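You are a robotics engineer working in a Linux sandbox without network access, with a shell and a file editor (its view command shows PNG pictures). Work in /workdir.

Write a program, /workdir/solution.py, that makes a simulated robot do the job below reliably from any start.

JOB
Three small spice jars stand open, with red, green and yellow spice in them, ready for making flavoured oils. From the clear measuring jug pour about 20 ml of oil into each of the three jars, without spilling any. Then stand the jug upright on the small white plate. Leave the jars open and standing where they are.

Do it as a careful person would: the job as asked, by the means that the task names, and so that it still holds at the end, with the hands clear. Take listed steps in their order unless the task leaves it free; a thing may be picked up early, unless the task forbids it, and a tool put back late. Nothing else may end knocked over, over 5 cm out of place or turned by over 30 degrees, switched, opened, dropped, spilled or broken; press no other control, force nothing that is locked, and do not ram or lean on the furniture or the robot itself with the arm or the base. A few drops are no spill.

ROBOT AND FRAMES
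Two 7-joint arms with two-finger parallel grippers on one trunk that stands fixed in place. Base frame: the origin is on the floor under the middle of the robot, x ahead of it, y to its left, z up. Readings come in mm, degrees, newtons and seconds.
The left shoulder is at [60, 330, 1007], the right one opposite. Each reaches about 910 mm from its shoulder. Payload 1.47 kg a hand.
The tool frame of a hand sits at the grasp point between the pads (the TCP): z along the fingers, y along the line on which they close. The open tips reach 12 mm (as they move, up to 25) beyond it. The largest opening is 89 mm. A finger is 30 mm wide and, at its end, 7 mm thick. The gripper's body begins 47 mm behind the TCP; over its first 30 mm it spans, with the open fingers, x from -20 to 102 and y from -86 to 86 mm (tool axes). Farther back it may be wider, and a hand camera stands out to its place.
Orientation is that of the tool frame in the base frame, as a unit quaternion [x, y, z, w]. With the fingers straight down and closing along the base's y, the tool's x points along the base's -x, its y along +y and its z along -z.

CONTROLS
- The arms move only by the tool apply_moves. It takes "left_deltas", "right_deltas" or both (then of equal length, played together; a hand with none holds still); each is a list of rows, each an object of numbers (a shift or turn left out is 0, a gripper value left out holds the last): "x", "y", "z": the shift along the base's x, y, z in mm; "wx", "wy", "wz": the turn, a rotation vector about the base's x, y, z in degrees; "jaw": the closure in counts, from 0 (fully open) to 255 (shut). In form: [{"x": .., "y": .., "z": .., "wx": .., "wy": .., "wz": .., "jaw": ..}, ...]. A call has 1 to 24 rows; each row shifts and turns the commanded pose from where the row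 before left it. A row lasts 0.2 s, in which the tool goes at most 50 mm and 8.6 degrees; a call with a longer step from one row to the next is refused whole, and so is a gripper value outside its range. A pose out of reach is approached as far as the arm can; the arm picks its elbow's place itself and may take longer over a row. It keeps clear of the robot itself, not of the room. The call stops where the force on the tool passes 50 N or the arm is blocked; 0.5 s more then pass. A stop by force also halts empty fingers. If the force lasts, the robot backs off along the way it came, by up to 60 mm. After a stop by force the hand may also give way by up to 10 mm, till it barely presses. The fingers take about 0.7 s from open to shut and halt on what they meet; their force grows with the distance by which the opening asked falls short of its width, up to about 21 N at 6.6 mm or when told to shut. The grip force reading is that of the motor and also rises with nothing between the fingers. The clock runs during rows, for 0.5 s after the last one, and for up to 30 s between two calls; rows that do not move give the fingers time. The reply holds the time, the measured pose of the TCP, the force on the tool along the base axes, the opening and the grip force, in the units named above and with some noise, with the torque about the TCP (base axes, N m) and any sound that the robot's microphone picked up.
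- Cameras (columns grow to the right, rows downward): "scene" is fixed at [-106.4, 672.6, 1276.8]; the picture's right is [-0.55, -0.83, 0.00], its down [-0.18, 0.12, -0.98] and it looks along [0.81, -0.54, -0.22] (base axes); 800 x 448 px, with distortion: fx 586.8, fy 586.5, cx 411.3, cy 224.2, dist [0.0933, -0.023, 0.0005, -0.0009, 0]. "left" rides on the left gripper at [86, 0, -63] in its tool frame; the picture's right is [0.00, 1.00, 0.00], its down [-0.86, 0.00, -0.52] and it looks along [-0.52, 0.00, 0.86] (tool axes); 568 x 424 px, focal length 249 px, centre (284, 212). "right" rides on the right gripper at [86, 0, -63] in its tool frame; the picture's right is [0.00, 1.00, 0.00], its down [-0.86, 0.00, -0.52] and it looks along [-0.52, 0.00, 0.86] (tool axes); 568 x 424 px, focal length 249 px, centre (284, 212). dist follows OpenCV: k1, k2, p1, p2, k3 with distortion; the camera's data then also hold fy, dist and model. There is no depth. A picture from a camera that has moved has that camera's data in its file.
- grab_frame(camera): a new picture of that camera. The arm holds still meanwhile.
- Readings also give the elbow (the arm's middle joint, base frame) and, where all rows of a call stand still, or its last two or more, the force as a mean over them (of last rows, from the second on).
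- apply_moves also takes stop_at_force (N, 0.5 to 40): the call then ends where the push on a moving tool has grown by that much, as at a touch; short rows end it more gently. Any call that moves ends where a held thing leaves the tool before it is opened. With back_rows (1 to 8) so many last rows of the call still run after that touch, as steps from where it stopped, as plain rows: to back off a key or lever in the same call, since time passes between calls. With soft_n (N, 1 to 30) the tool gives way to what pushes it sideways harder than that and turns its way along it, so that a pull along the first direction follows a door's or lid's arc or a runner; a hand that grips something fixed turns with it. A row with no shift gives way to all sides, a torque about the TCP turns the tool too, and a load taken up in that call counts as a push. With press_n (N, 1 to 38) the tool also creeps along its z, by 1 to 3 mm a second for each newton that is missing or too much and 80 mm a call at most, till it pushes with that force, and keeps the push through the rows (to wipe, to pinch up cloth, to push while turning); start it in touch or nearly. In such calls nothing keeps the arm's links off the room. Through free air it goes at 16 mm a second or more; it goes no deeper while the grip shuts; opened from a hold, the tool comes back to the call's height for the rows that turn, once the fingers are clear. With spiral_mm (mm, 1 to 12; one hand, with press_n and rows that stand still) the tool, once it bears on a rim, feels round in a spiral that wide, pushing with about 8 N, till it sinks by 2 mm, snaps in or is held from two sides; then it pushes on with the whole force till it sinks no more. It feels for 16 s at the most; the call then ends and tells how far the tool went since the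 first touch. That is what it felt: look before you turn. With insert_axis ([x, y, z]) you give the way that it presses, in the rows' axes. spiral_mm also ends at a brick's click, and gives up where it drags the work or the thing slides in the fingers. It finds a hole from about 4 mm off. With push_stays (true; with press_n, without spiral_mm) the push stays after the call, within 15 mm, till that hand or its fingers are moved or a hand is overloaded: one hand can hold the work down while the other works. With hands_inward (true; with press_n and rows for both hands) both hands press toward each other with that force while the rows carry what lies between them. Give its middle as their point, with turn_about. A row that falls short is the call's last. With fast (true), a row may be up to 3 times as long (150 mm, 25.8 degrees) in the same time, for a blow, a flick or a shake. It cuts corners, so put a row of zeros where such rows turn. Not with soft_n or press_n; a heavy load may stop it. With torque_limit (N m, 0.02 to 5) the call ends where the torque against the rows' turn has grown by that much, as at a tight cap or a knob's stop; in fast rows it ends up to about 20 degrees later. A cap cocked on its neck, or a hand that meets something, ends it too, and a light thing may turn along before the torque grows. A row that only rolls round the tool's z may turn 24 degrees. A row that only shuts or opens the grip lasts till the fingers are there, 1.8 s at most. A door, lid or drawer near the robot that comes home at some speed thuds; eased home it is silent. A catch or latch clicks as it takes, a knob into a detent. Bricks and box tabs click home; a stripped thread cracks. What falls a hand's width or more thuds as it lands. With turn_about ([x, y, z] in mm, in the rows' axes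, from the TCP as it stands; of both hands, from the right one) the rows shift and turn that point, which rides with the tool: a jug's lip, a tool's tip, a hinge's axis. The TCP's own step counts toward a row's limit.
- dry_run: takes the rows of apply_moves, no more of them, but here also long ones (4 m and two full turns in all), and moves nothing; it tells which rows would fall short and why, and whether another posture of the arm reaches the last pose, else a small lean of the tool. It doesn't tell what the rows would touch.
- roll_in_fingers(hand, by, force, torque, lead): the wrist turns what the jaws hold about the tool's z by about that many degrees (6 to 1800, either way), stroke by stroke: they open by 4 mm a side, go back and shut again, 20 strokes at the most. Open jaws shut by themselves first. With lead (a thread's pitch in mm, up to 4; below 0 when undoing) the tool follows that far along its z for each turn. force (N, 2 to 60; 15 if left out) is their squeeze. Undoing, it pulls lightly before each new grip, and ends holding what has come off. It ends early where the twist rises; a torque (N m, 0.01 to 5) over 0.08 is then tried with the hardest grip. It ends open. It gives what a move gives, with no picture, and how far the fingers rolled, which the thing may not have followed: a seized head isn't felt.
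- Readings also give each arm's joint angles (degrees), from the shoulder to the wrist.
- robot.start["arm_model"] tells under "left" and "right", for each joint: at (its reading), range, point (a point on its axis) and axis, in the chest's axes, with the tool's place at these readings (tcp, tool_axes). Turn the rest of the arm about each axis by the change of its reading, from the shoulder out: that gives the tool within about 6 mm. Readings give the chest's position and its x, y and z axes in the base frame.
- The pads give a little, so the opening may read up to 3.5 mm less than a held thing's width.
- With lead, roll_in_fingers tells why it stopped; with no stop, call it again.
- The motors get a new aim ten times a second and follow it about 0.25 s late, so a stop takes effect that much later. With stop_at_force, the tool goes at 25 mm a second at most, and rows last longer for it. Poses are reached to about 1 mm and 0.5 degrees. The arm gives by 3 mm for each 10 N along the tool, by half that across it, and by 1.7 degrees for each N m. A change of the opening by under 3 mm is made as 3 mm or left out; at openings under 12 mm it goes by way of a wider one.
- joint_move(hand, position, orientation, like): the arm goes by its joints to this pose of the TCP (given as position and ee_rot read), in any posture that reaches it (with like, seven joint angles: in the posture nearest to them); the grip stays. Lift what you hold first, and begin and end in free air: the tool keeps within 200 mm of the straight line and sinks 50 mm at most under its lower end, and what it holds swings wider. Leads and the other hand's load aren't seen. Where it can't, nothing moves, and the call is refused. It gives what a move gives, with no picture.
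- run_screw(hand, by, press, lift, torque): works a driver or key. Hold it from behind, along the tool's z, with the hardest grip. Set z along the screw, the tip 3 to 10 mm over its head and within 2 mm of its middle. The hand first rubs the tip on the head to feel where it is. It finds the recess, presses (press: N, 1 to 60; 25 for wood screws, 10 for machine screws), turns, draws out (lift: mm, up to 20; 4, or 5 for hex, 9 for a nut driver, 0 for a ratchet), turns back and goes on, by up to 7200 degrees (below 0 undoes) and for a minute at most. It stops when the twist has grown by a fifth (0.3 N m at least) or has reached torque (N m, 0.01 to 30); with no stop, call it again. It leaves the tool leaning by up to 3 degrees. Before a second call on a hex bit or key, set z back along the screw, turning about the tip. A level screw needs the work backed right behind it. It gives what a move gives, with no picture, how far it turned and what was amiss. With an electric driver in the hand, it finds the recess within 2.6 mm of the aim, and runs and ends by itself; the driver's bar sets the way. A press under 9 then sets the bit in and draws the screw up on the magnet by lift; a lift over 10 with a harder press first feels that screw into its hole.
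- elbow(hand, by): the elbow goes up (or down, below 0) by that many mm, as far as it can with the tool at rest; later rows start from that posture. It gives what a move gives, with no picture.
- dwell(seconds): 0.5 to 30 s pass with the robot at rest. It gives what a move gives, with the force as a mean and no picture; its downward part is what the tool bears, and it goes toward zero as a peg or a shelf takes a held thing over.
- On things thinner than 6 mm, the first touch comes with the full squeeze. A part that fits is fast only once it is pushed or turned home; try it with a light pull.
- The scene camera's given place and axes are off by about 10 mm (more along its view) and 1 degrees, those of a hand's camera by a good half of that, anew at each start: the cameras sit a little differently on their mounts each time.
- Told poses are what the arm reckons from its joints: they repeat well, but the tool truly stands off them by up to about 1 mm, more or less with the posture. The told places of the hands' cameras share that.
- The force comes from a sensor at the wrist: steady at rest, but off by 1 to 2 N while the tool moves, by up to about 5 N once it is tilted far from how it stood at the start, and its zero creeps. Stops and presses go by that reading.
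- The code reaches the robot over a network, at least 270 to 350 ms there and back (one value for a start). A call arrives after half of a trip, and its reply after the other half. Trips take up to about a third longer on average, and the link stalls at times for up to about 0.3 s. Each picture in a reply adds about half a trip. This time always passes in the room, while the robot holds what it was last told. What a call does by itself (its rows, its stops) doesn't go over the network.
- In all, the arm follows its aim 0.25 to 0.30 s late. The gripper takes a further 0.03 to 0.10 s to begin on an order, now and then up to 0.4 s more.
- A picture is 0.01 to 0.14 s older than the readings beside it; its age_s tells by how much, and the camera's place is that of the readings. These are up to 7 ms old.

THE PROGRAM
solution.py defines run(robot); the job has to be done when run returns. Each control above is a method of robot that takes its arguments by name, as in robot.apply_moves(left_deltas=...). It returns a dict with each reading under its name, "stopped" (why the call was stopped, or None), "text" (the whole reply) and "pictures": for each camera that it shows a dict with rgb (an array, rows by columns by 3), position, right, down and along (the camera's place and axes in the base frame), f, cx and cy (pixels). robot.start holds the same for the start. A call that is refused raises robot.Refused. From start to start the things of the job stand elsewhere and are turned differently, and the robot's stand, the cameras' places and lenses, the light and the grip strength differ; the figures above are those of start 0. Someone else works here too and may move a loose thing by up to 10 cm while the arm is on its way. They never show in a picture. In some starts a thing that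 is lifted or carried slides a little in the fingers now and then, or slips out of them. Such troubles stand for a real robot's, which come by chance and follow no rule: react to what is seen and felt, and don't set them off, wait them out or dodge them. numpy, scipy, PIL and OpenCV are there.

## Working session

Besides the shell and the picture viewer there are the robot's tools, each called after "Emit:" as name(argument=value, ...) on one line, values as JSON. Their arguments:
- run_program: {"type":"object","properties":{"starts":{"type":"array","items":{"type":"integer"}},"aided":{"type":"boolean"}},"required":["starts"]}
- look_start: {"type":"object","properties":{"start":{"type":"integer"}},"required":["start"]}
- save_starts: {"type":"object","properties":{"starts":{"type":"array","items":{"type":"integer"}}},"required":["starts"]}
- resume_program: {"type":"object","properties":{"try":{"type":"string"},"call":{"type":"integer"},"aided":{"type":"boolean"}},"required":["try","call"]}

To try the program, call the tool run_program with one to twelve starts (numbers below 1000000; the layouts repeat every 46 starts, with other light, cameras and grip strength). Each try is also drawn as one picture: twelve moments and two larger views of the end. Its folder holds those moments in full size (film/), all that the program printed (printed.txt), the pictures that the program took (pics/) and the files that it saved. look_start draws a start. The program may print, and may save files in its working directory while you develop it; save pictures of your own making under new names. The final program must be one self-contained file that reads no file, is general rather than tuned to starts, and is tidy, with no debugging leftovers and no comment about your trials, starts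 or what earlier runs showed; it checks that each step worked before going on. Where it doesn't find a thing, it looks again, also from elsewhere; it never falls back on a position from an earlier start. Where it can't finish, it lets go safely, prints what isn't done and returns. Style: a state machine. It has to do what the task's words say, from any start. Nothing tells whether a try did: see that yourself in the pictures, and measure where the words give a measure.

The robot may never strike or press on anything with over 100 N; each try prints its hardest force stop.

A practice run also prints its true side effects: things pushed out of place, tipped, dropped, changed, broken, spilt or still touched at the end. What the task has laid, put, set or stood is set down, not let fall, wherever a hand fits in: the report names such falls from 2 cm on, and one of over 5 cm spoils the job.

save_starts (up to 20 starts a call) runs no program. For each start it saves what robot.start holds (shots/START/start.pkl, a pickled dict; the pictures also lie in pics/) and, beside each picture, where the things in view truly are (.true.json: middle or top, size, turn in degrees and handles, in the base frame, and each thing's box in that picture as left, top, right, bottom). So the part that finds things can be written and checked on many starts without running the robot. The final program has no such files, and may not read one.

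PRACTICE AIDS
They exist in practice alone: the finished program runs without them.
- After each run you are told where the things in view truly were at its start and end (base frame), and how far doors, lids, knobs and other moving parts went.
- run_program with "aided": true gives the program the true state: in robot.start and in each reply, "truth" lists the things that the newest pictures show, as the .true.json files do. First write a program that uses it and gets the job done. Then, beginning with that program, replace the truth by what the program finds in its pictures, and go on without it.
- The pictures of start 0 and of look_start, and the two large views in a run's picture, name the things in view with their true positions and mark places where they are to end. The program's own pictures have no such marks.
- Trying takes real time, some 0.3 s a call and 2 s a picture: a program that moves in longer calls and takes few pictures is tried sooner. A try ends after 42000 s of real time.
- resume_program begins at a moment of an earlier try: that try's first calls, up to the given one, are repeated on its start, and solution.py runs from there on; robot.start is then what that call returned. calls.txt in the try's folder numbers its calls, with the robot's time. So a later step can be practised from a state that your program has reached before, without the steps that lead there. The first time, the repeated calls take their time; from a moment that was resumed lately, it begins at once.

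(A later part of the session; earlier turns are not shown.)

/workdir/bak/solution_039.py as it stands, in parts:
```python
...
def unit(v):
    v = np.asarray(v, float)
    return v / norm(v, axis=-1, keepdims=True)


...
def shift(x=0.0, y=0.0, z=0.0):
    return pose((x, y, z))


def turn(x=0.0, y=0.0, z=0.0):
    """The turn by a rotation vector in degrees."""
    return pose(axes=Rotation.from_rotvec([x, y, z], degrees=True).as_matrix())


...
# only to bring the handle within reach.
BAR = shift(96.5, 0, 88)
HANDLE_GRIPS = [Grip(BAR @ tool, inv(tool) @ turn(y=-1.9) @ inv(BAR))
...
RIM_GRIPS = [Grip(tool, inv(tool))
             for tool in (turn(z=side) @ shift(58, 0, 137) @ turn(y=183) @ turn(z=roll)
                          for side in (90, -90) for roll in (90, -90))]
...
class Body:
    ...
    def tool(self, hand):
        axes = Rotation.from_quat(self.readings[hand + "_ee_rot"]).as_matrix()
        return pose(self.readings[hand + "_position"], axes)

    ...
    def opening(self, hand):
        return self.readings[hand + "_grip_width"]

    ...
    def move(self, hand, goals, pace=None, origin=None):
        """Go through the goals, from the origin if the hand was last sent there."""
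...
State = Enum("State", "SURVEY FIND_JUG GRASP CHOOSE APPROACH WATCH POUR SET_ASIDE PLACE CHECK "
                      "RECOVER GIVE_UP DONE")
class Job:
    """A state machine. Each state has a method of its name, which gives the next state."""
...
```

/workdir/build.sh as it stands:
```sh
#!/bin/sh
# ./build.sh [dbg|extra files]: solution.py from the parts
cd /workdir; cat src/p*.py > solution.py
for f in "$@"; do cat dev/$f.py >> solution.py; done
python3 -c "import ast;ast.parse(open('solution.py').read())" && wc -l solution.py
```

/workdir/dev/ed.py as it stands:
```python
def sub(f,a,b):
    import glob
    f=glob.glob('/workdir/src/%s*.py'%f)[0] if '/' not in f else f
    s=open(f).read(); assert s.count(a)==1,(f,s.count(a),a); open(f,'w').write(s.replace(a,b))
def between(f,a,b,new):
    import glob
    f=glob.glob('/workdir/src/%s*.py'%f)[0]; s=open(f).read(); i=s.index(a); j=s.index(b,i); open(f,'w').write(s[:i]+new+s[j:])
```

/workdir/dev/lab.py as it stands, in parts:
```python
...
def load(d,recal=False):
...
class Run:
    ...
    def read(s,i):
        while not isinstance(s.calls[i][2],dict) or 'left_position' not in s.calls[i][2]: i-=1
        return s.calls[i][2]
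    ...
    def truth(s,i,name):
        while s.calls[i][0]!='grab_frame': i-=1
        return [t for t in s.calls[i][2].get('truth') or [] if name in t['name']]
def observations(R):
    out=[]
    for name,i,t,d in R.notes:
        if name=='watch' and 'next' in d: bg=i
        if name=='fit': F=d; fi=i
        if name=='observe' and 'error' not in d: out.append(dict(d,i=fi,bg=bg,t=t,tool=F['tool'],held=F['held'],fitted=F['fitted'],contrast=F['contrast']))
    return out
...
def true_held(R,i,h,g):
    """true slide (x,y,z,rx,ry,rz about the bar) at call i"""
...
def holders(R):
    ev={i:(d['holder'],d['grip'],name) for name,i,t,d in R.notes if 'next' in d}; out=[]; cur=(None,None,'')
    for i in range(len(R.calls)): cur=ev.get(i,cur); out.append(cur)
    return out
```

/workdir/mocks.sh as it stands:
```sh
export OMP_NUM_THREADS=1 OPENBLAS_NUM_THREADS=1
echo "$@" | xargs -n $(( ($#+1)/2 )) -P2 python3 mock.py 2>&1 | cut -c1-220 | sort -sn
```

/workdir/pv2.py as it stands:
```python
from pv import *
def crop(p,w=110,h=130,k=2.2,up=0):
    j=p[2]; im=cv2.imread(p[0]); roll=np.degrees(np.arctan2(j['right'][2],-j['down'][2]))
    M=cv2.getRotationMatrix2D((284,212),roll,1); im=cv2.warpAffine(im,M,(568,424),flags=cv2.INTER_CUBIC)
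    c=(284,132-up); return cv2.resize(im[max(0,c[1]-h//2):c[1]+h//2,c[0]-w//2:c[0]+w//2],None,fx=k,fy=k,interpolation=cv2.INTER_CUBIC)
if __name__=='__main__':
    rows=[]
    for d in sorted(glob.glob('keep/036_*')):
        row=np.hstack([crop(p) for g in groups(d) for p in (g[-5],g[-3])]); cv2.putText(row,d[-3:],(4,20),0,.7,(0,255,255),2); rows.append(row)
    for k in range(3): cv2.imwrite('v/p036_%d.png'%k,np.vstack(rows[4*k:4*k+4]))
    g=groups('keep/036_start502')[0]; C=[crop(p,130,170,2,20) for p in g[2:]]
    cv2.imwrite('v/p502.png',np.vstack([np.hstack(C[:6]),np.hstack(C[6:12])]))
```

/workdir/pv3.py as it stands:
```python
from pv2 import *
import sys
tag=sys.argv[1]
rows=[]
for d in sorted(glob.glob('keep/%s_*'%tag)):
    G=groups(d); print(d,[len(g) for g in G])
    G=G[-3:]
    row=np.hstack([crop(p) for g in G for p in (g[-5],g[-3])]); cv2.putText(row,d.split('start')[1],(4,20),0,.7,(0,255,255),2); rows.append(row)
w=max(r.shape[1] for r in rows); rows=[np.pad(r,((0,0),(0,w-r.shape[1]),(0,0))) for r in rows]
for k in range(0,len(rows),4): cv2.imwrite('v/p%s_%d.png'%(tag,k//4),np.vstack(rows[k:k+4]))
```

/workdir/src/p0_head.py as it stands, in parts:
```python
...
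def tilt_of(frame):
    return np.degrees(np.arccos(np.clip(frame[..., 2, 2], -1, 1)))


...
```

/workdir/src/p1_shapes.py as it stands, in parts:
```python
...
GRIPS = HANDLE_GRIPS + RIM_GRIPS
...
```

```bash
cd /workdir; cat > t56.py <<'E'
exec(open('dev/lab.py').read())
O=pickle.load(open('v/holds.pkl','rb'))
for d,holds in O.items():
    for hd in holds:
        X=[o for o in hd if o['x'] is not None]
        if not X: continue
        if min(o['x'][2] for o in X)>-3.5: continue
        s=''; last=None
        for o in X:
            x=o['x']
            if last is None or abs(x[2]-last[2])>2.4:
                s+=' |%d %s t%.0f z%.0f y%.0f rx%.0f rz%.0f w%.1f'%(o['t']-hd[0]['t'],o['st'][:2],tilt_of(o['tool']@GRIPS[o['g']].held),x[2],x[1],x[3],x[5],o['w']); last=x
        print(d[5:8],d.split('start')[1],hd[0]['h'][0],hd[0]['g'],'%.0fs'%(hd[-1]['t']-hd[0]['t']),s[:330])
E
python3 t56.py
```

```text
021 13 l 0 611s  |0 ch t2 z-0 y0 rx-1 rz-0 w10.0 |381 ch t1 z-9 y4 rx-3 rz1 w10.0 |454 ch t1 z-12 y5 rx-10 rz2 w10.0 |550 ch t2 z-15 y8 rx-21 rz2 w10.0 |566 ch t1 z-13 y7 rx-21 rz1 w10.0 |587 ch t1 z-15 y8 rx-23 rz3 w10.0 |610 ch t2 z-141 y-63 rx-12 rz28 w0.0
021 7 l 0 714s  |0 ch t1 z-1 y1 rx1 rz-0 w10.0 |329 ch t1 z-3 y1 rx1 rz0 w10.0 |331 ch t1 z-1 y1 rx1 rz0 w10.0 |712 ch t1 z-4 y1 rx1 rz0 w10.0
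022 13 l 0 386s  |0 ch t2 z-1 y-1 rx1 rz1 w10.0 |151 ch t3 z-5 y-1 rx-0 rz0 w10.0
022 23 l 0 368s  |0 ch t2 z-1 y0 rx-1 rz-0 w10.1 |116 wa t0 z-3 y-1 rx2 rz1 w10.1 |359 ch t1 z-9 y-1 rx-2 rz0 w10.1
022 44 l 0 288s  |0 ch t1 z-4 y-1 rx1 rz3 w10.1 |98 wa t69 z-10 y-3 rx1 rz3 w10.1
022 44 l 0 127s  |0 ch t2 z-0 y-0 rx-1 rz0 w10.1 |19 wa t20 z-3 y3 rx1 rz1 w10.1 |73 wa t73 z-6 y2 rx3 rz2 w10.1
032 0 r 1 90s  |0 ch t2 z-1 y-1 rx0 rz-0 w9.9 |25 wa t0 z-4 y-5 rx1 rz-1 w9.9 |41 wa t0 z-1 y-5 rx1 rz-1 w9.9 |78 pl t0 z-10 y-8 rx7 rz-2 w9.9
032 0 l 1 13s  |0 ch t2 z-4 y-5 rx2 rz-0 w9.9 |7 ch t0 z-7 y-10 rx3 rz-1 w9.7
032 16 l 0 95s  |0 ch t1 z-5 y-0 rx1 rz1 w10.1 |14 wa t0 z-8 y-2 rx1 rz4 w10.1
032 2 l 1 108s  |0 ch t1 z-4 y0 rx1 rz-1 w9.9 |63 wa t0 z-8 y-1 rx-2 rz-2 w9.9
032 32 l 0 87s  |0 ch t2 z-2 y-2 rx1 rz-1 w10.1 |21 wa t5 z-4 y-3 rx-2 rz-0 w10.1 |31 ch t0 z-11 y-4 rx1 rz1 w10.1
032 5 r 1 80s  |0 ch t2 z-1 y-1 rx1 rz-1 w9.9 |13 wa t1 z-6 y-4 rx-3 rz1 w9.9
032 8 r 1 103s  |0 ch t2 z-1 y0 rx1 rz1 w10.0 |79 wa t1 z-4 y-2 rx2 rz2 w10.0 |95 ch t0 z-11 y-3 rx4 rz3 w10.0
033 0 r 1 197s  |0 ch t1 z-8 y-10 rx4 rz0 w9.7
033 10 l 0 242s  |0 ch t1 z-1 y-1 rx-1 rz-0 w10.0 |186 wa t58 z-4 y-3 rx0 rz-1 w10.0
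033 14 l 0 272s  |0 ch t1 z-0 y-0 rx-1 rz-1 w9.9 |128 ap t0 z-9 y-3 rx2 rz6 w9.9 |146 wa t40 z-12 y-4 rx1 rz4 w9.9 |250 wa t15 z-14 y-6 rx7 rz3 w9.9
033 15 r 1 91s  |0 ch t1 z-0 y0 rx-1 rz0 w9.9 |5 ch t1 z-3 y-5 rx-1 rz-0 w9.9 |69 wa t5 z-6 y-8 rx-3 rz-2 w9.5 |81 pl t5 z-10 y-9 rx8 rz-1 w9.9
033 18 l 0 292s  |0 ch t2 z-0 y0 rx0 rz-0 w10.1 |6 ch t2 z-6 y-2 rx1 rz4 w10.1 |90 wa t72 z-10 y-3 rx1 rz3 w10.1 |185 wa t5 z-13 y-4 rx2 rz2 w10.1 |210 ap t4 z-18 y-7 rx-7 rz2 w9.7 |235 ap t0 z-23 y-7 rx-17 rz7 w9.2 |251 wa t37 z-19 y-11 rx9 rz8 w9.2 |291 wa t42 z-304 y30 rx64 rz-98 w0.0
033 32 l 0 128s  |0 ch t2 z-3 y-2 rx1 rz3 w10.1 |5 ap t0 z-6 y-3 rx1 rz4 w10.1 |44 wa t66 z-9 y-3 rx3 rz3 w10.1 |94 wa t69 z-12 y-4 rx6 rz2 w10.1
033 32 l 0 155s  |0 ch t2 z-6 y-1 rx-1 rz2 w10.1 |25 wa t58 z-10 y-3 rx2 rz4 w10.1 |144 ch t6 z-13 y-3 rx2 rz2 w10.1
033 5 l 0 363s  |0 ch t2 z-1 y-0 rx-1 rz1 w9.9 |6 ch t2 z-6 y-1 rx-1 rz5 w9.9 |25 wa t37 z-10 y-3 rx1 rz5 w9.9 |235 wa t37 z-13 y-3 rx-3 rz4 w9.9 |258 wa t76 z-16 y-11 rx-2 rz0 w9.2 |363 wa t14 z-114 y-144 rx-102 rz-50 w0.0
033 8 r 1 323s  |0 ch t2 z-6 y-5 rx-1 rz-0 w10.0 |189 wa t37 z-10 y-5 rx-18 rz-3 w9.5 |288 ch t17 z-12 y-4 rx-8 rz-2 w10.0
033 9 l 0 179s  |0 ch t2 z-1 y-1 rx-0 rz3 w10.0 |27 wa t62 z-4 y-2 rx0 rz3 w10.0 |57 wa t69 z-9 y-4 rx2 rz3 w10.0 |120 wa t58 z-13 y-5 rx6 rz3 w10.0
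033 9 l 0 84s  |0 ch t1 z1 y-0 rx-1 rz0 w10.0 |4 ap t1 z-4 y-2 rx-0 rz2 w10.0 |20 wa t37 z-8 y-3 rx1 rz5 w10.0 |60 wa t14 z-11 y-4 rx3 rz4 w10.0
034 14 l 0 218s  |0 ch t1 z-4 y-1 rx-1 rz-0 w9.9 |21 wa t37 z-7 y-1 rx0 rz2 w9.9 |197 wa t9 z-11 y-4 rx5 rz3 w9.9
034 14 l 0 86s  |0 ch t2 z-0 y-0 rx-1 rz-0 w9.9 |63 wa t11 z-5 y-1 rx-2 rz2 w9.9
034 18 l 0 159s  |0 ch t2 z-0 y-0 rx1 rz0 w10.1 |27 wa t37 z-6 y-3 rx0 rz3 w10.1 |28 wa t40 z-11 y-4 rx1 rz5 w10.1
034 18 l 0 156s  |0 ch t2 z0 y1 rx-1 rz0 w10.1 |130 wa t17 z-4 y4 rx-0 rz2 w10.1 |144 ch t1 z-7 y4 rx-2 rz2 w10.1 |148 ch t1 z-11 y4 rx-5 rz2 w10.1
034 19 l 0 150s  |0 ch t2 z-0 y-0 rx1 rz1 w10.0 |20 wa t37 z-4 y-1 rx1 rz3 w10.0 |144 ch t1 z-11 y-0 rx-5 rz4 w10.0
034 21 l 0 202s  |0 ch t1 z-1 y1 rx1 rz-0 w9.9 |4 ap t0 z-5 y4 rx-1 rz1 w9.9 |108 wa t9 z-9 y4 rx-5 rz1 w9.9 |176 wa t13 z-11 y4 rx-0 rz2 w9.9
034 21 l 0 83s  |0 ch t2 z-1 y-0 rx1 rz0 w9.9 |26 wa t58 z-4 y2 rx1 rz2 w9.9 |63 wa t1 z-7 y2 rx-2 rz3 w9.9
034 26 l 1 151s  |0 ch t2 z2 y1 rx1 rz1 w9.9 |11 ap t0 z-2 y-0 rx-2 rz2 w9.9 |33 wa t58 z-8 y-1 rx1 rz2 w9.9
034 26 l 0 92s  |0 ch t2 z3 y-2 rx-1 rz-1 w9.9 |6 ap t0 z-12 y-5 rx-7 rz-3 w9.9
034 32 l 0 271s  |0 ch t1 z-1 y-1 rx1 rz0 w10.1 |170 wa t11 z-7 y-3 rx2 rz3 w10.1 |184 ap t0 z-11 y-3 rx-4 rz4 w10.1 |223 wa t74 z-14 y-8 rx-2 rz2 w10.1 |259 ch t7 z-17 y-10 rx2 rz1 w9.8
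034 5 l 1 141s  |0 ch t2 z-1 y0 rx1 rz0 w9.9 |10 ap t1 z-5 y-5 rx-1 rz-0 w9.9 |132 ch t7 z-8 y-8 rx-6 rz-3 w9.7
034 5 l 0 143s  |0 ch t1 z-2 y-3 rx1 rz-1 w9.9 |23 wa t37 z-6 y-3 rx-3 rz-1 w9.9 |38 wa t3 z-10 y-5 rx1 rz-1 w9.9 |132 ch t2 z-13 y-7 rx-0 rz-3 w9.9
034 5 l 0 170s  |0 ch t2 z-2 y-1 rx1 rz1 w9.9 |44 ap t1 z-5 y-1 rx-0 rz3 w9.9 |87 ap t0 z-9 y-3 rx3 rz4 w9.9 |122 wa t74 z-12 y-5 rx3 rz4 w9.9
035 2 l 1 102s  |0 ch t2 z1 y2 rx1 rz1 w9.9 |7 ch t2 z-8 y-3 rx-0 rz1 w9.9 |23 ap t0 z-10 y-2 rx-4 rz3 w9.9
035 33 l 0 104s  |0 ch t2 z-8 y3 rx-3 rz4 w10.1 |7 ch t2 z-10 y2 rx9 rz3 w10.1 |71 ap t0 z-13 y6 rx-16 rz2 w10.1
035 35 r 0 27s  |0 ch t2 z-1 y-0 rx1 rz0 w10.1 |10 ap t0 z-7 y-3 rx1 rz5 w10.1
035 35 l 0 109s  |0 ch t2 z-7 y-1 rx-1 rz2 w10.1 |16 ap t1 z-9 y-3 rx2 rz4 w10.1 |101 ch t0 z-13 y-5 rx11 rz4 w10.1
035 35 r 0 45s  |0 ch t2 z-7 y1 rx2 rz1 w10.1 |7 ap t0 z-4 y3 rx1 rz1 w10.1
035 35 l 0 15s  |0 ch t1 z-4 y-1 rx-1 rz1 w10.1
035 38 l 0 100s  |0 ch t2 z-1 y-0 rx1 rz-0 w10.0 |86 ch t0 z-7 y3 rx-1 rz2 w10.0
035 41 l 0 128s  |0 ch t2 z-0 y0 rx-1 rz0 w9.9 |18 wa t5 z-6 y-1 rx2 rz3 w9.9 |92 ap t0 z-9 y-2 rx2 rz5 w9.9
035 42 l 0 90s  |0 ch t2 z1 y-1 rx1 rz0 w10.0 |4 ap t0 z-6 y-2 rx-1 rz4 w10.0 |33 ap t0 z-9 y-3 rx-1 rz5 w10.0 |81 ch t0 z-12 y-4 rx5 rz4 w10.0
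037 14 l 0 171s  |0 ch t2 z0 y0 rx-0 rz0 w9.9 |77 wa t37 z-4 y0 rx-1 rz0 w9.9
037 19 l 0 105s  |0 ch t1 z-0 y1 rx0 rz-0 w10.0 |3 ap t0 z-3 y3 rx1 rz1 w10.0 |19 wa t37 z-6 y3 rx2 rz1 w10.0
037 497 l 0 122s  |0 ch t2 z-0 y1 rx-0 rz1 w9.9 |119 wa t1 z-5 y2 rx3 rz3 w9.9
037 503 l 0 124s  |0 ch t2 z2 y1 rx-1 rz0 w10.0 |120 wa t9 z-4 y1 rx0 rz3 w10.0
038 14 l 0 145s  |0 ch t1 z-0 y0 rx-1 rz-0 w9.9 |83 wa t68 z-5 y-3 rx-0 rz3 w9.9 |87 wa t68 z-10 y-5 rx0 rz4 w9.9
038 14 l 0 64s  |0 ch t2 z0 y-0 rx-1 rz0 w9.9 |28 wa t68 z-5 y-1 rx-2 rz1 w9.9 |51 wa t71 z-8 y-2 rx-3 rz1 w9.9
038 18 l 0 161s  |0 ch t1 z-12 y-2 rx4 rz-2 w10.1 |85 wa t70 z-15 y-6 rx-1 rz-3 w10.1
038 19 l 0 255s  |0 ch t1 z-0 y-0 rx-1 rz-0 w10.0 |27 wa t37 z-3 y-1 rx-1 rz1 w10.0
038 26 l 1 232s  |0 ch t2 z2 y-0 rx1 rz-0 w9.9 |7 ch t3 z-1 y-1 rx-1 rz-1 w9.9 |30 wa t37 z-6 y-3 rx-2 rz-2 w9.9
038 26 l 0 69s  |0 ch t2 z3 y1 rx-1 rz1 w9.9 |5 ap t0 z-5 y-2 rx-3 rz4 w9.9 |64 wa t15 z-11 y-4 rx-0 rz4 w9.9
038 495 l 0 230s  |0 ch t1 z-2 y0 rx0 rz0 w10.1
038 497 l 0 146s  |0 ch t2 z-4 y1 rx-1 rz1 w9.9 |5 ap t0 z-8 y3 rx-3 rz3 w9.9
038 497 l 0 65s  |0 ch t2 z-2 y-0 rx1 rz1 w9.9 |21 wa t37 z-6 y-1 rx-0 rz2 w9.9
038 5 l 1 149s  |0 ch t2 z-2 y1 rx1 rz0 w9.9
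038 5 l 0 145s  |0 ch t2 z-1 y1 rx-1 rz-0 w9.9 |6 ch t1 z-6 y2 rx-1 rz2 w9.9 |101 ch t2 z-9 y3 rx-2 rz1 w9.9
038 5 l 0 151s  |0 ch t2 z-1 y0 rx-1 rz0 w9.9 |6 ch t0 z-8 y-3 rx1 rz4 w9.9 |29 wa t58 z-11 y-4 rx5 rz4 w9.9 |94 ap t0 z-15 y-2 rx-12 rz3 w9.9
```

```bash
cd /workdir
cat t53.py; cat > t57.py <<'E'
exec(open('dev/lab.py').read())
import warnings; warnings.simplefilter('ignore')
def x6(g,f):
    M=inv(BAR)@inv(GRIPS[g].held)@f@BAR; return np.r_[M[:3,3],Rotation.from_matrix(M[:3,:3]).as_rotvec(degrees=True)]
ALL=[]
for d in sorted(glob.glob('keep/03[478]_*')):
    R=Run(d); O=observations(R); H=holders(R)
    for b in sorted({o['bg'] for o in O}):
        P=[o for o in O if o['bg']==b]
        rows=[]
        for o in P:
            h,g,_=H[o['i']]; T=R.truth(o['i'],'jug')
            if not T or g is None: continue
            rows.append(dict(d=d,b=b,i=o['i'],h=h,g=g,est=o['tilt'],true=T[0].get('tilt',0),x=true_held(R,o['i'],h,g),f=x6(g,o['fitted']),held=x6(g,o['held']),tool=o['tool'],nom=tilt_of(o['tool']@GRIPS[g].held),M=R.read(o['i'])[h+'_torque'],F=R.read(o['i'])[h+'_force'],w=R.read(o['i'])[h+'_grip_width'],T=T[0],front=o['front'],run=o['running'],heading=o['heading'],c=o['contrast']))
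        ALL.append(rows)
pickle.dump(ALL,open('v/tilts.pkl','wb'))
print(ALL[0][0]['T'])
for rows in ALL:
    if len(rows)<6: continue
    L=rows[-3:]; m=lambda k:np.mean([r[k] for r in L],0); r=L[0]
    print(r['d'][5:8],r['d'].split('start')[1].rjust(3),r['h'][0],r['g'],'n%2d'%len(rows),'est %.1f'%m('est'),'off %+.2f'%(m('true')-m('est')),'nom %+.2f'%(m('true')-m('nom')),'true',m('x')[[1,2,3,5]].round().astype(int),'held',m('held')[[1,2,3,5]].round().astype(int))
E
timeout 570 python3 t57.py
```

```text
exec(open('dev/lab.py').read())
C=[]
for d in sorted(glob.glob('keep/037_*')):
    R=Run(d); O=observations(R)
    for b in sorted({o['bg'] for o in O}):
        P=[o for o in O if o['bg']==b][:6]; bg=R.view(b); out=[]
        for o in P:
            v=R.view(o['i']); s=Spout(v,bg,o['tool'],o['held']); f,e=s.front(o['fitted']); out.append('%.0f:%.0f/%.0f'%(o['tilt'],f,100*e))
            if d[14:] in('14','502') and o is P[3]:
                c=v.project(o['mouth']+[0,0,60]).astype(int); sl=np.s_[max(0,c[1]-90):max(0,c[1]-90)+180,c[0]-90:c[0]+90]
                C.append(cv2.resize(np.vstack([v.rgb[sl][...,::-1],np.uint8(np.clip(np.dstack([s.green[sl]]*3)*2500+60,0,255))]),None,fx=2,fy=2))
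        print(d[14:],' '.join(out))
cv2.imwrite('v/a.png',np.hstack(C))
{'name': 'measuring jug', 'centre': [464.0, 208.0, 1067.0], 'size': [173.0, 120.0, 145.0], 'yaw': 123.0, 'tilt': 58, 'foot_top_z': [954.0, 1180.0], 'handles': [[444.0, 238.0, 1139.0]]}
034  14 l 0 n22 est 69.6 off +0.37 nom +0.38 true [-2 -6  2  2] held [-2 -5  1  1]
034  14 l 0 n 7 est 71.3 off +0.67 nom +0.79 true [-1 -6  0  2] held [-4 -6 -1  0]
034  14 l 0 n 7 est 73.2 off +0.10 nom +0.13 true [0 1 0 0] held [3 0 1 2]
034  18 l 0 n21 est 72.9 off +0.09 nom +0.38 true [ -4 -11   2   5] held [ -4 -11   6   4]
034  18 l 0 n 7 est 74.8 off +0.18 nom +0.17 true [0 0 0 0] held [0 2 1 0]
034  18 l 0 n 7 est 77.1 off +0.60 nom +0.60 true [0 1 0 0] held [0 2 1 0]
034  19 l 0 n15 est 68.0 off +0.02 nom +0.01 true [ 0 -1  0  1] held [ 0  0 -1  1]
034  19 l 0 n 7 est 69.7 off +0.35 nom +0.36 true [-1 -4  1  3] held [-2 -1  0  2]
034  19 l 0 n 7 est 71.4 off +0.59 nom +0.60 true [ 0 -4  1  3] held [ 0 -5  1  2]
034  20 l 0 n18 est 72.2 off +0.83 nom +0.84 true [-1 -2 -1  0] held [ 3 -1  0  2]
034  20 l 0 n 7 est 74.1 off +0.61 nom +0.63 true [-1 -2 -1  0] held [ 2 -1 -1  1]
034  20 l 0 n 7 est 76.2 off +0.77 nom +0.76 true [-1 -2 -2  0] held [ 5 -2 -1  3]
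034  21 l 0 n19 est 71.3 off +0.34 nom +0.35 true [ 4 -5  1  1] held [ 1 -6  1  0]
034  21 l 0 n 7 est 73.3 off +0.39 nom +0.53 true [ 4 -9  4  2] held [ 2 -8  4  2]
034  21 l 0 n 7 est 75.3 off +0.38 nom +0.41 true [ 2 -3  1  2] held [ 1 -4  1  2]
034  22 l 0 n21 est 71.0 off +0.64 nom +0.65 true [-1  0  0  0] held [-1 -1  0  0]
034  22 l 0 n 7 est 72.7 off +0.28 nom +0.29 true [-1  0 -1  1] held [-1 -1  0  0]
034  22 l 0 n 7 est 74.6 off +0.37 nom +0.40 true [-1  0  1  1] held [ 0 -2  1  1]
034  24 l 0 n15 est 69.5 off +0.46 nom +0.46 true [-1 -1  0 -1] held [ 0 -1  0  1]
034  24 l 0 n 7 est 71.3 off -0.25 nom +0.01 true [-1 -1  1 -1] held [ 1 -1 -1  2]
034  24 r 1 n 7 est 73.1 off +0.24 nom +0.24 true [ 0 -1  0  0] held [0 0 0 0]
034  25 l 0 n18 est 68.3 off +0.67 nom +0.67 true [ 0  0 -1  0] held [0 0 0 0]
034  25 l 0 n 7 est 70.1 off +0.57 nom +0.57 true [0 0 1 0] held [0 0 0 0]
034  25 l 0 n 7 est 71.7 off +0.26 nom +0.26 true [ 0  0 -1  0] held [ 0 -2  0 -1]
034  26 l 1 n19 est 72.1 off +0.54 nom +0.54 true [-1 -8  1  2] held [-1 -8 -1  2]
034  26 l 0 n 7 est 74.1 off +0.58 nom +0.59 true [ -5 -11  -6  -3] held [  2 -11   0  -2]
034  26 l 0 n 7 est 76.3 off +0.40 nom +0.40 true [-1  2 -1  2] held [2 2 0 4]
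034  27 r 1 n18 est 70.6 off +0.40 nom +0.37 true [0 1 0 1] held [ 0 -2  1  0]
034  27 r 1 n 7 est 72.3 off +0.35 nom +0.35 true [1 2 0 1] held [ 1 -1  1  1]
034  27 r 1 n 7 est 74.4 off +0.24 nom +0.23 true [0 1 1 1] held [ 1 -1  1  0]
034  32 l 0 n17 est 69.9 off +0.09 nom +0.09 true [-1 -2 -2  1] held [ 3 -4  0  2]
034  32 l 0 n 7 est 71.7 off +0.34 nom +0.34 true [-1 -2 -2  1] held [ 3 -4  0  2]
034  32 l 0 n 7 est 73.7 off +0.33 nom +0.46 true [ -8 -14   0   3] held [ -5 -16   6   4]
034   5 l 1 n18 est 70.0 off +0.71 nom +0.46 true [-8 -6 -3 -1] held [-5 -2  4 -2]
034   5 l 0 n 7 est 71.8 off +0.20 nom +0.21 true [ -4 -10  -6  -2] held [ 1 -8 -2 -1]
034   5 l 0 n 7 est 73.9 off +0.15 nom +0.26 true [ -5 -12   3   4] held [ -4 -10   4   4]
037  14 l 0 n18 est 69.0 off +0.66 nom +0.64 true [ 0 -3 -2  0] held [ 1 -3 -2  1]
037  19 l 0 n17 est 68.3 off +0.33 nom +0.32 true [ 3 -5  1  2] held [ 0 -7  1  0]
037  22 l 0 n18 est 70.7 off +0.33 nom +0.30 true [-2  1  0  0] held [ 0 -6  2  0]
037 463 l 0 n17 est 69.3 off +0.74 nom +0.73 true [-1  1  1  1] held [-2 -1  1  0]
037 490 l 0 n17 est 68.3 off +0.65 nom +0.66 true [1 0 0 1] held [ 2 -4  0  2]
037 493 l 0 n18 est 72.4 off +0.27 nom +0.30 true [1 0 0 0] held [ 4 -3  1  2]
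037 495 l 0 n19 est 70.7 off +0.29 nom +0.28 true [ 0 -3  0  0] held [ 1 -5  1  0]
037 497 l 0 n18 est 68.1 off +0.21 nom +0.21 true [1 0 1 1] held [0 0 0 0]
037 500 l 0 n18 est 72.1 off +0.54 nom +0.55 true [-3 -1  0  0] held [-1 -1  1  1]
037 501 l 0 n19 est 70.4 off +0.28 nom +0.29 true [0 1 0 0] held [ 1 -2  2  1]
037 502 l 0 n23 est 72.4 off +0.59 nom +0.60 true [-1 -1 -1  0] held [0 0 0 0]
037 503 l 0 n20 est 72.3 off +0.67 nom +0.70 true [2 1 0 2] held [1 3 1 1]
038  14 l 0 n17 est 69.5 off +0.47 nom +0.54 true [-5 -9  0  4] held [ -2 -14   3   6]
038  14 l 0 n 7 est 71.3 off +0.33 nom +0.40 true [-2 -6 -1  1] held [-1 -5  1  0]
038  18 l 0 n21 est 72.6 off +0.37 nom +0.41 true [ -6 -15   0  -3] held [ -4 -13  -1  -1]
038  18 l 0 n 7 est 74.6 off +0.40 nom +0.42 true [-1 -1 -1 -1] held [-3  0  0 -2]
038  19 l 0 n18 est 68.3 off +0.68 nom +0.69 true [-1 -3 -1  1] held [ 2 -3  1  1]
038  19 l 0 n 7 est 70.1 off +0.23 nom +0.23 true [ 0 -2 -1  1] held [ 2 -3  1  1]
038  19 l 0 n 7 est 71.9 off +0.12 nom +0.12 true [-1 -3 -1  1] held [ 0 -5 -1  2]
038  21 l 0 n19 est 70.8 off +0.24 nom +0.27 true [ 0 -1 -2  0] held [ 2 -2  1  2]
038  21 l 0 n 7 est 72.6 off +0.40 nom +0.42 true [ 0 -1 -1  0] held [ 2 -2  1  2]
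038  21 l 0 n 7 est 74.5 off +0.46 nom +0.49 true [-1  0 -1  0] held [ 1 -1 -1  1]
038  24 l 0 n18 est 69.1 off +0.57 nom +0.57 true [-1 -1 -1  0] held [ 0 -3  1  1]
038  24 l 0 n 7 est 70.8 off +0.49 nom +0.49 true [-1 -1  0  0] held [1 0 0 0]
038  24 r 1 n 7 est 72.8 off +0.16 nom +0.16 true [-1 -1  0  0] held [0 2 0 0]
038  26 l 1 n21 est 72.3 off -0.26 nom -0.26 true [-3 -6 -1 -1] held [ 2 -5  1  1]
038  26 l 1 n 7 est 74.4 off -0.36 nom -0.51 true [-7 -8 -6 -2] held [-1 -8 -7  2]
038  26 l 0 n 7 est 76.6 off +0.44 nom +0.63 true [-3 -5  4  5] held [-6 -5  3  3]
038 462 l 1 n20 est 68.5 off +0.21 nom +0.21 true [ 1 -1  0  1] held [0 0 0 0]
038 462 l 1 n 7 est 70.1 off +0.21 nom +0.20 true [ 0 -1  0  1] held [-4 -4 -1  1]
038 462 l 1 n 7 est 71.8 off +0.21 nom +0.20 true [ 0 -1  0  1] held [-4 -4 -1  1]
038 493 l 0 n20 est 72.2 off +0.43 nom +0.43 true [ 0 -1 -1  0] held [ 2 -2  0  1]
038 493 l 0 n 7 est 74.2 off +0.45 nom +0.45 true [ 0 -1 -1  0] held [ 2 -2  0  1]
038 493 l 0 n 7 est 76.3 off +0.65 nom +0.65 true [ 0 -1 -1  0] held [ 2 -2  0  1]
038 495 l 0 n20 est 70.7 off +0.32 nom +0.31 true [ 0 -3  0  0] held [ 1 -2 -1  0]
038 495 l 0 n 7 est 72.5 off +0.51 nom +0.47 true [ 0 -3  0  0] held [ 2 -2 -1  1]
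038 495 l 1 n 7 est 74.4 off +0.59 nom +0.58 true [0 0 1 1] held [ 0  2  1 -1]
038 497 l 0 n19 est 67.5 off +1.19 nom +1.29 true [ 1 -9  5  3] held [ 6 -9  1  8]
038 497 l 0 n 7 est 69.1 off -0.11 nom -0.06 true [-1 -6  0  2] held [ 1 -8  1  3]
038   5 l 1 n18 est 69.9 off +0.12 nom +0.07 true [-5 -3  0 -1] held [-12 -14  -2   2]
038   5 l 0 n 7 est 71.7 off +0.25 nom +0.28 true [-1 -3  0  1] held [1 0 1 1]
038 502 l 0 n20 est 72.4 off +0.61 nom +0.60 true [-1  0 -1  1] held [-1  1 -2  1]
038 502 l 0 n 7 est 74.4 off +0.31 nom +0.27 true [-1  0 -1  1] held [-1 -2 -2  1]
038 502 l 0 n 7 est 76.4 off +0.64 nom +0.60 true [-1  0 -1  1] held [ 0 -3  0  2]
```

```bash
cd /workdir; python3 - <<'E'
exec(open('dev/lab.py').read())
O=pickle.load(open('v/holds.pkl','rb'))
P=[(o['x'][2],o['x'][3]*(1 if o['g']==0 else -1),o['x'][1]*(-1 if o['g']==0 else 1),tilt_of(o['tool']@GRIPS[o['g']].held),o['g']) for h in O.values() for hd in h for o in hd if o['x'] is not None and o['x'][2]>-30]
P=np.array(P)
for lo in range(0,-26,-2):
    m=(P[:,0]<=lo)&(P[:,0]>lo-2); t=m&(P[:,3]>50)
    if m.any(): print(lo,m.sum(),'|rx| med %.1f p90 %.1f'%(np.median(abs(P[m,1])),np.percentile(abs(P[m,1]),90)),' tilted signed', '%.1f'%np.median(P[t,1]) if t.any() else '-',' outward g0 %.1f'%np.median(P[m&(P[:,4]==0),2]) if (m&(P[:,4]==0)).any() else '')
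ims=[]
for d in ['keep/039_start568/pics/087_left.png','keep/039_start568/pics/193_left.png']:
    im=cv2.imread(d)[120:280,220:400]; im=np.uint8(np.clip((im.astype(float)-20)*2.2,0,255)); ims.append(cv2.resize(im,None,fx=4,fy=4,interpolation=cv2.INTER_CUBIC))
cv2.imwrite('v/a.png',np.hstack(ims))
E
cat src/p2*.py | sed -n '85,197p'
```

```text
0 4302 |rx| med 0.6 p90 1.3  tilted signed -0.1  outward g0 -0.3
-2 1173 |rx| med 0.9 p90 2.2  tilted signed -0.4  outward g0 0.6
-4 786 |rx| med 1.0 p90 2.9  tilted signed 0.7  outward g0 0.9
-6 691 |rx| med 1.5 p90 7.0  tilted signed 1.6  outward g0 1.2
-8 504 |rx| med 2.4 p90 5.8  tilted signed 2.3  outward g0 3.0
-10 642 |rx| med 3.0 p90 6.9  tilted signed 2.2  outward g0 3.6
-12 268 |rx| med 5.5 p90 13.9  tilted signed 3.4  outward g0 4.0
-14 90 |rx| med 3.3 p90 21.5  tilted signed -0.4  outward g0 5.8
-16 83 |rx| med 5.6 p90 14.0  tilted signed 3.8  outward g0 11.3
-18 14 |rx| med 15.0 p90 15.8  tilted signed 15.3  outward g0 12.1
-22 7 |rx| med 17.7 p90 17.7  tilted signed -  outward g0 13.1
    def balls(self, q, on_tool):
        """Centres and radii of balls round the links (the first 9) and round the tool's load."""
        tool, points, _ = self.forward(q)
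        shoulder, upper, elbow, wrist = points[:, [0, 2, 3, 4]].transpose(1, 0, 2)
        links = [shoulder - [0, 0, 130], shoulder, (shoulder + upper) / 2, elbow]
        links += [elbow + (wrist - elbow) * part for part in (0.25, 0.45, 0.63, 0.8, 1)]
        borne = on_tool[:, :3] @ tool[:, :3, :3].transpose(0, 2, 1) + tool[:, None, :3, 3]
        radii = np.r_[80, 105, 85, 105, 90, 75, 72, 75, 82, on_tool[:, 3]]
        return np.concatenate([np.stack(links, 1), borne], 1), radii

    def ball_list(self, q, on_tool):
        centres, radii = self.balls(q, on_tool)
        return np.c_[centres.reshape(-1, 3), np.tile(radii, len(centres))]


class Space:
    """What one arm, with the balls on its tool, has to keep clear of."""

    MAST = np.array([[-55, 0, z, 50] for z in range(820, 1600, 70)], float)

    def __init__(self, arm, on_tool, distance, other_arm=np.empty((0, 4))):
        self.arm, self.on_tool, self.distance = arm, on_tool, distance
        self.fixed = np.r_[self.MAST, other_arm]

    def clearance(self, q):
        centres, radii = self.arm.balls(q, self.on_tool)
        gap = self.distance(centres)
        squares = ((centres ** 2).sum(2)[..., None] + (self.fixed[:, :3] ** 2).sum(1)
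                   - 2 * centres @ self.fixed[:, :3].T)
        gap = np.minimum(gap, (np.sqrt(np.abs(squares)) - self.fixed[:, 3]).min(2))
        own = norm(centres[:, 9:, None] - centres[:, None, :5], axis=3) - radii[:5]
        gap[:, 9:] = np.minimum(gap[:, 9:], own.min(2))
        return (gap - radii)[:, 2:].min(1)

    def travel(self, q, goals, margin):
        """Go straight from each posture to its goal, as rows do: last postures, least gaps.

        A way is given up where its gap falls under the margin or the arm cannot follow.
        """
        q = np.array(q)
        starts = self.arm.forward(q)[0]
        moves = goals[:, :3, 3] - starts[:, :3, 3]
        spins = goals[:, :3, :3] @ starts[:, :3, :3].transpose(0, 2, 1)
        spins = Rotation.from_matrix(spins).as_rotvec(degrees=True)
        steps = np.floor(np.maximum(norm(moves, axis=1) / 35, norm(spins, axis=1) / 8)) + 1
        least = np.full(len(q), np.inf)
        for step in range(1, int(steps.max(initial=0)) + 1):
            busy = np.flatnonzero((step <= steps) & (least >= margin))
            if not len(busy):
                break
            part = step / steps[busy, None]
            aims = starts[busy]
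            aims[:, :3, 3] += part * moves[busy]
            spin = Rotation.from_rotvec(part * spins[busy], degrees=True).as_matrix()
            aims[:, :3, :3] = spin @ aims[:, :3, :3]
            after, done = self.arm.solve(aims, q[busy], 10)
            done &= np.abs(after - q[busy]).max(1) < 0.6
            gap = np.where(done, self.clearance(after), -np.inf)
            q[busy], least[busy] = after, np.minimum(least[busy], gap)
        return q, least

    def rate(self, q, strokes, margin=12.0):
        """Follow each stroke (a list of poses) from its posture: the postures passed, the cost.

        The cost grows with strain and with nearness to things, and is infinite where it fails.
        """
        q, least, trail = np.array(q), self.clearance(q), []
        for goals in strokes.transpose(1, 0, 2, 3):
            busy = np.flatnonzero(least >= margin)
            if len(busy):
                q[busy], gap = self.travel(q[busy], goals[busy], margin)
                least[busy] = np.minimum(least[busy], gap)
            trail.append(q.copy())
        trails = np.stack(trail, 1)
        cost = self.arm.strain(trails).max(1) + np.clip(40 - least, 0, 40) / 20
        return trails, np.where(least >= margin, cost, np.inf)

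    def ways(self, q, goals, rng, level=False, detours=1, margin=20.0, tries=200):
        """Ways from posture q to the goals, over random poses in between.

        With level, the poses in between differ from the start by a turn about the vertical only.
        """
        nodes = [Way(None, [], q, 0.0)]
        leave = min(margin, self.clearance(q)[0] - 3)

        def extend(parents, targets, labels):
            before = np.array([parent.posture for parent in parents])
            need = np.array([margin if parent.poses else leave for parent in parents])
            after, least = self.travel(before, np.array(targets), need)
            good = (least >= need) & (self.clearance(after) >= margin)
            return [Way(labels[k], parents[k].poses + [targets[k]], after[k],
                        parents[k].length + norm(after[k] - before[k]) + 0.5)
                    for k in np.flatnonzero(good)]

        for _ in range(detours):
            easy_first = np.argsort(self.arm.strain(np.array([node.posture for node in nodes])))
            ranks = (len(nodes) * rng.random(tries // 3) ** 3).astype(int)
            parents = [nodes[k] for k in easy_first[ranks]]
            targets = self.arm.forward([parent.posture for parent in parents])[0]
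            for target in targets:
                move, spin = step_between(target, goals[rng.integers(len(goals))])
                wild, part = rng.uniform(0.1, 1), max(0, rng.uniform(-0.3, 1))
                spin = spin * part + rng.normal(size=3) * wild * [30, 30, 80]
                place = target[:3, 3] + move * part + rng.normal(size=3) * wild * [110, 130, 50]
                target[:] = turn(*(spin * [0, 0, 1] if level else spin)) @ target
                target[:3, 3] = place + [0, 0, 50 * wild]
            nodes += extend(parents, targets, [None] * len(parents))
        pairs = [(nodes[0], k) for k in range(len(goals))]
        pairs += [(nodes[1 + k // len(goals)], k % len(goals))
                  for k in rng.permutation((len(nodes) - 1) * len(goals))[:tries]]
        parents, labels = zip(*pairs)
        return extend(parents, [goals[k] for k in labels], labels)
```

View /workdir/v/a.png

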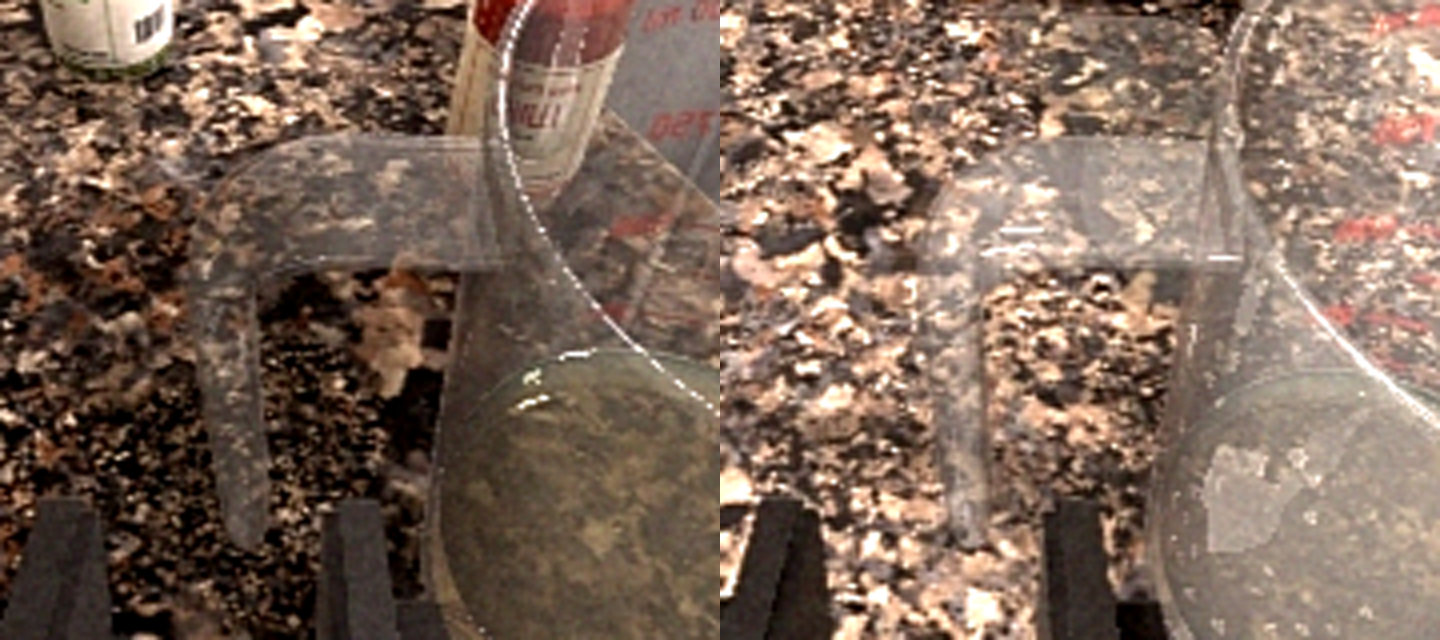

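```bash
cd /workdir
python3 - <<'E'
import sys; sys.path.insert(0,'dev')
from ed import *
sub('p1',"BAR = shift(96.5, 0, 88)","BAR = shift(96.5, 0, 70)")
E
grep -n "BAR" src/*.py | cut -c1-140; cat dev/dry.py; cat > dev/carry.py <<'E'

_choose=Job.choose
def _carry(j):
    if j.grip in RIM_GRIPS: return _choose(j)
    b,h=j.body,j.holder; T=b.tool(h); t0=b.readings['time']
    back=unit((b.arms[h].shoulder-T[:3,3])*[1,1,0])
    A=T.copy(); A[:3,3]+=[0,0,70]+50*back
    B=T.copy(); B[:3,3]+=[0,0,20]+60*np.array([-back[1],back[0],0]); B[:3,:3]=turn(z=10)[:3,:3]@B[:3,:3]
    while b.readings['time']<t0+330 and b.opening(h)>4:
        try: b.move(h,[A,B,T,A,T])
        except Trouble as e: print(round(b.readings['time']-t0),str(e)[-90:]); break
    return State.DONE
Job.choose=_carry
E
./build.sh carry dbg; (timeout 560 sh mocks.sh 5 9 13 14 18 21 26 32 33 35 42 16 2>&1 | tail -14)
```

```text
src/p1_shapes.py:58:BAR = shift(96.5, 0, 70)
src/p1_shapes.py:59:HANDLE_GRIPS = [Grip(BAR @ tool, inv(tool) @ turn(y=-1.9) @ inv(BAR))
src/p7_watch.py:46:            return held @ BAR @ shift(*x[:3]) @ turn(x=x[3]) @ turn(z=x[4]) @ inv(BAR)

def _aim(s): s.check(s.body.look(OTHER[s.hand])); s.tilt_through([5],3)
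Pourer.aim=_aim; Pourer.find_volume=lambda s:130.; Pourer.drain_to=lambda s,v:v
Pourer.stayed_dry=lambda s:False
1806 solution.py
    room,st=room_of(n); F=Fake(st); j=F.job=Job(F); j.room=room; j.planner=Planner(j.body.arms,room); j.ok=False; j.body.rng=np.random.default_rng(seed); log=[]; t=time.time()
            ~~~~~~~^^^
  File "/workdir/mock.py", line 6, in room_of
    C=Counter([R.view(k) for k in R.files if k<=S[1]][-11:]+[View(R.reply(0)['pictures'][h],h,88.8,R.mounts) for h in HANDS],d['level']); r=Room(C,d['jars'],d['plate'],d['jug'][:2,3]); r.jug=[q for q in R.notes if q[0]==
                                                                  ~~~~~~~^^^
  File "<string>", line 37, in reply
TypeError: 'NoneType' object is not subscriptable
5 OK  L1 y(45,204) r(30,204) _ L0 g(30,279) | carry 518 cpu 8
16 OK  L4 _ L0 r(14,205) y(15,204) g(15,205) | carry 501 cpu 7
26 OK  L1 y(0,204) g(45,204) r(60,205) | carry 466 cpu 6
32 OK  L0 r(15,205) y(15,205) g(30,205) | carry 417 cpu 5
33 OK  L3 _ L0 g(15,205) r(0,204) y(14,205) | carry 513 cpu 7
35 OK  L2 _ L0 r(30,205) g(0,204) _ L1 y(60,204) | carry 503 cpu 8
42 OK  L0 y(30,204) g(15,205) r(15,205) | carry 422 cpu 6
```

```bash
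cd /workdir; cat mock.py | cut -c1-260; ls v/room*.pkl | tr '\n' ' '
```

```text
exec(open('dev/lab.py').read())
def room_of(n):
    f='v/room%d.pkl'%n
    if not os.path.exists(f):
        R=Run([d for d in sorted(glob.glob('runs/*_start%d'%n)) if os.path.exists(d+'/rec.pkl')][-1]); S=[q for q in R.notes if q[0]=='survey' and 'next' in q[3]][0]; d=S[3]
        C=Counter([R.view(k) for k in R.files if k<=S[1]][-11:]+[View(R.reply(0)['pictures'][h],h,88.8,R.mounts) for h in HANDS],d['level']); r=Room(C,d['jars'],d['plate'],d['jug'][:2,3]); r.jug=[q for q in R.notes if q[0]=='find_jug' and 'next' in q[3]][0][3]
        pickle.dump((r,{**R.calls[0][2],**R.read(S[1])}),open(f,'wb'))
    return pickle.load(open(f,'rb'))
class Fake:
    class Refused(Exception): pass
    def __init__(s,st): s.start=st; s.r=dict(st,stopped=None); s.arms={h:Arm(st,h) for h in HANDS}; s.rows=0; s.carry=0
    def apply_moves(s,**k):
        h='left' if 'left_deltas' in k else 'right'; A=s.arms[h]; q=np.radians([s.r[h+'_joint angles']]); T=A.forward(q)[0][0]
        for w in k[h+'_deltas']:
            g=lambda a:w.get(a,0); p=T[:3,3]+[g('x'),g('y'),g('z')]; T=turn(g('wx'),g('wy'),g('wz'))@T; T[:3,3]=p; q=A.solve(T[None],q,10)[0]; s.rows+=1; s.carry+=s.job.holder==h
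        T=A.forward(q)[0][0]; s.r={**s.r,h+'_joint angles':np.degrees(q[0]),h+'_position':T[:3,3],h+'_ee_rot':Rotation.from_matrix(T[:3,:3]).as_quat()}; return s.r
class Glary:
    def glare(s): return np.array([(turn(z=a)@turn(y=e))[:3,0] for a in range(100,120,2) for e in range(30,52,2)])
def set_jaw(b,h,j): b.robot.r[h+'_grip_width']=10 if j==255 else 28; b.readings=b.robot.r
def lower(b,h,d): b.play(h,[dict(z=-34)]); return True
Body.set_jaw=set_jaw; Body.lower=lower; Body.view=Body.look=lambda *a:Glary(); Body.wait=lambda *a:0; Body.weight=lambda b,h:3*(b.opening(h)<20)
shows_jug=lambda *a:True; Job.check_jars=Job.check_plate=lambda *a:0; Job.check_jar=lambda j,v,c,t:j.room.jars[c]
def find_jug(j): j.look_round(j.room.jug[:2,3]); return State.GRASP
def check(j): j.look_round(j.room.plate); j.ok=True; return State.DONE
Job.survey=lambda j:State.FIND_JUG; Job.find_jug=find_jug; Job.check=check
Pourer.observe=lambda p:(p.runs.append(True),p.tilts.append(p.tilt)); Pourer.find_volume=lambda p:100.
def play(n,seed=0):
    room,st=room_of(n); F=Fake(st); j=F.job=Job(F); j.room=room; j.planner=Planner(j.body.arms,room); j.ok=False; j.body.rng=np.random.default_rng(seed); log=[]; t=time.time()
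    globals()['print']=lambda *a:log.append('!'+' '.join(a)[:24]) if 'poured' not in a[0] else 0
    for name in ('grasp','pour','set_aside'):
        def f(name=name):
            w=j.watching if hasattr(j,'watching') else ''; c=j.todo[:1]; r=getattr(Job,name)(j)
            log.append({'grasp':lambda:j.holder[0].upper()+str([g is j.grip for g in GRIPS].index(True)),'pour':lambda:c[0][0]+'(%d,%d)'%(abs(wrap(np.degrees(np.arctan2(*(Pourer.last.eye-Pourer.last.mouth)[1::-1]))-Pourer.last.heading-180)),norm((Pourer.last.e
        setattr(j,name,f)
    j.run(); del globals()['print']; print(n,'OK ' if j.ok else 'BAD',' '.join(l for k,l in enumerate(log) if l!=log[k-1] or not k)[:200],'| carry',F.carry,'cpu',round(time.time()-t),flush=True); return j
_i=Pourer.__init__
def init(p,*a): _i(p,*a); Pourer.last=p; p.eye=(p.body.tool(OTHER[p.hand])@CAMERA)[:3,3]
Pourer.__init__=init
if __name__=='__main__' and sys.argv[0].endswith('mock.py'):
    for n in sys.argv[1:]: play(int(n),int(os.environ.get('SEED',0)))
v/room0.pkl v/room1.pkl v/room11.pkl v/room13.pkl v/room14.pkl v/room16.pkl v/room2.pkl v/room23.pkl v/room26.pkl v/room28.pkl v/room3.pkl v/room31.pkl v/room32.pkl v/room33.pkl v/room34.pkl v/room35.pkl v/room4.pkl v/room42.pkl v/room44.pkl v/room45.pkl v/room5.pkl v/room7.pkl v/room8.pkl 
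```

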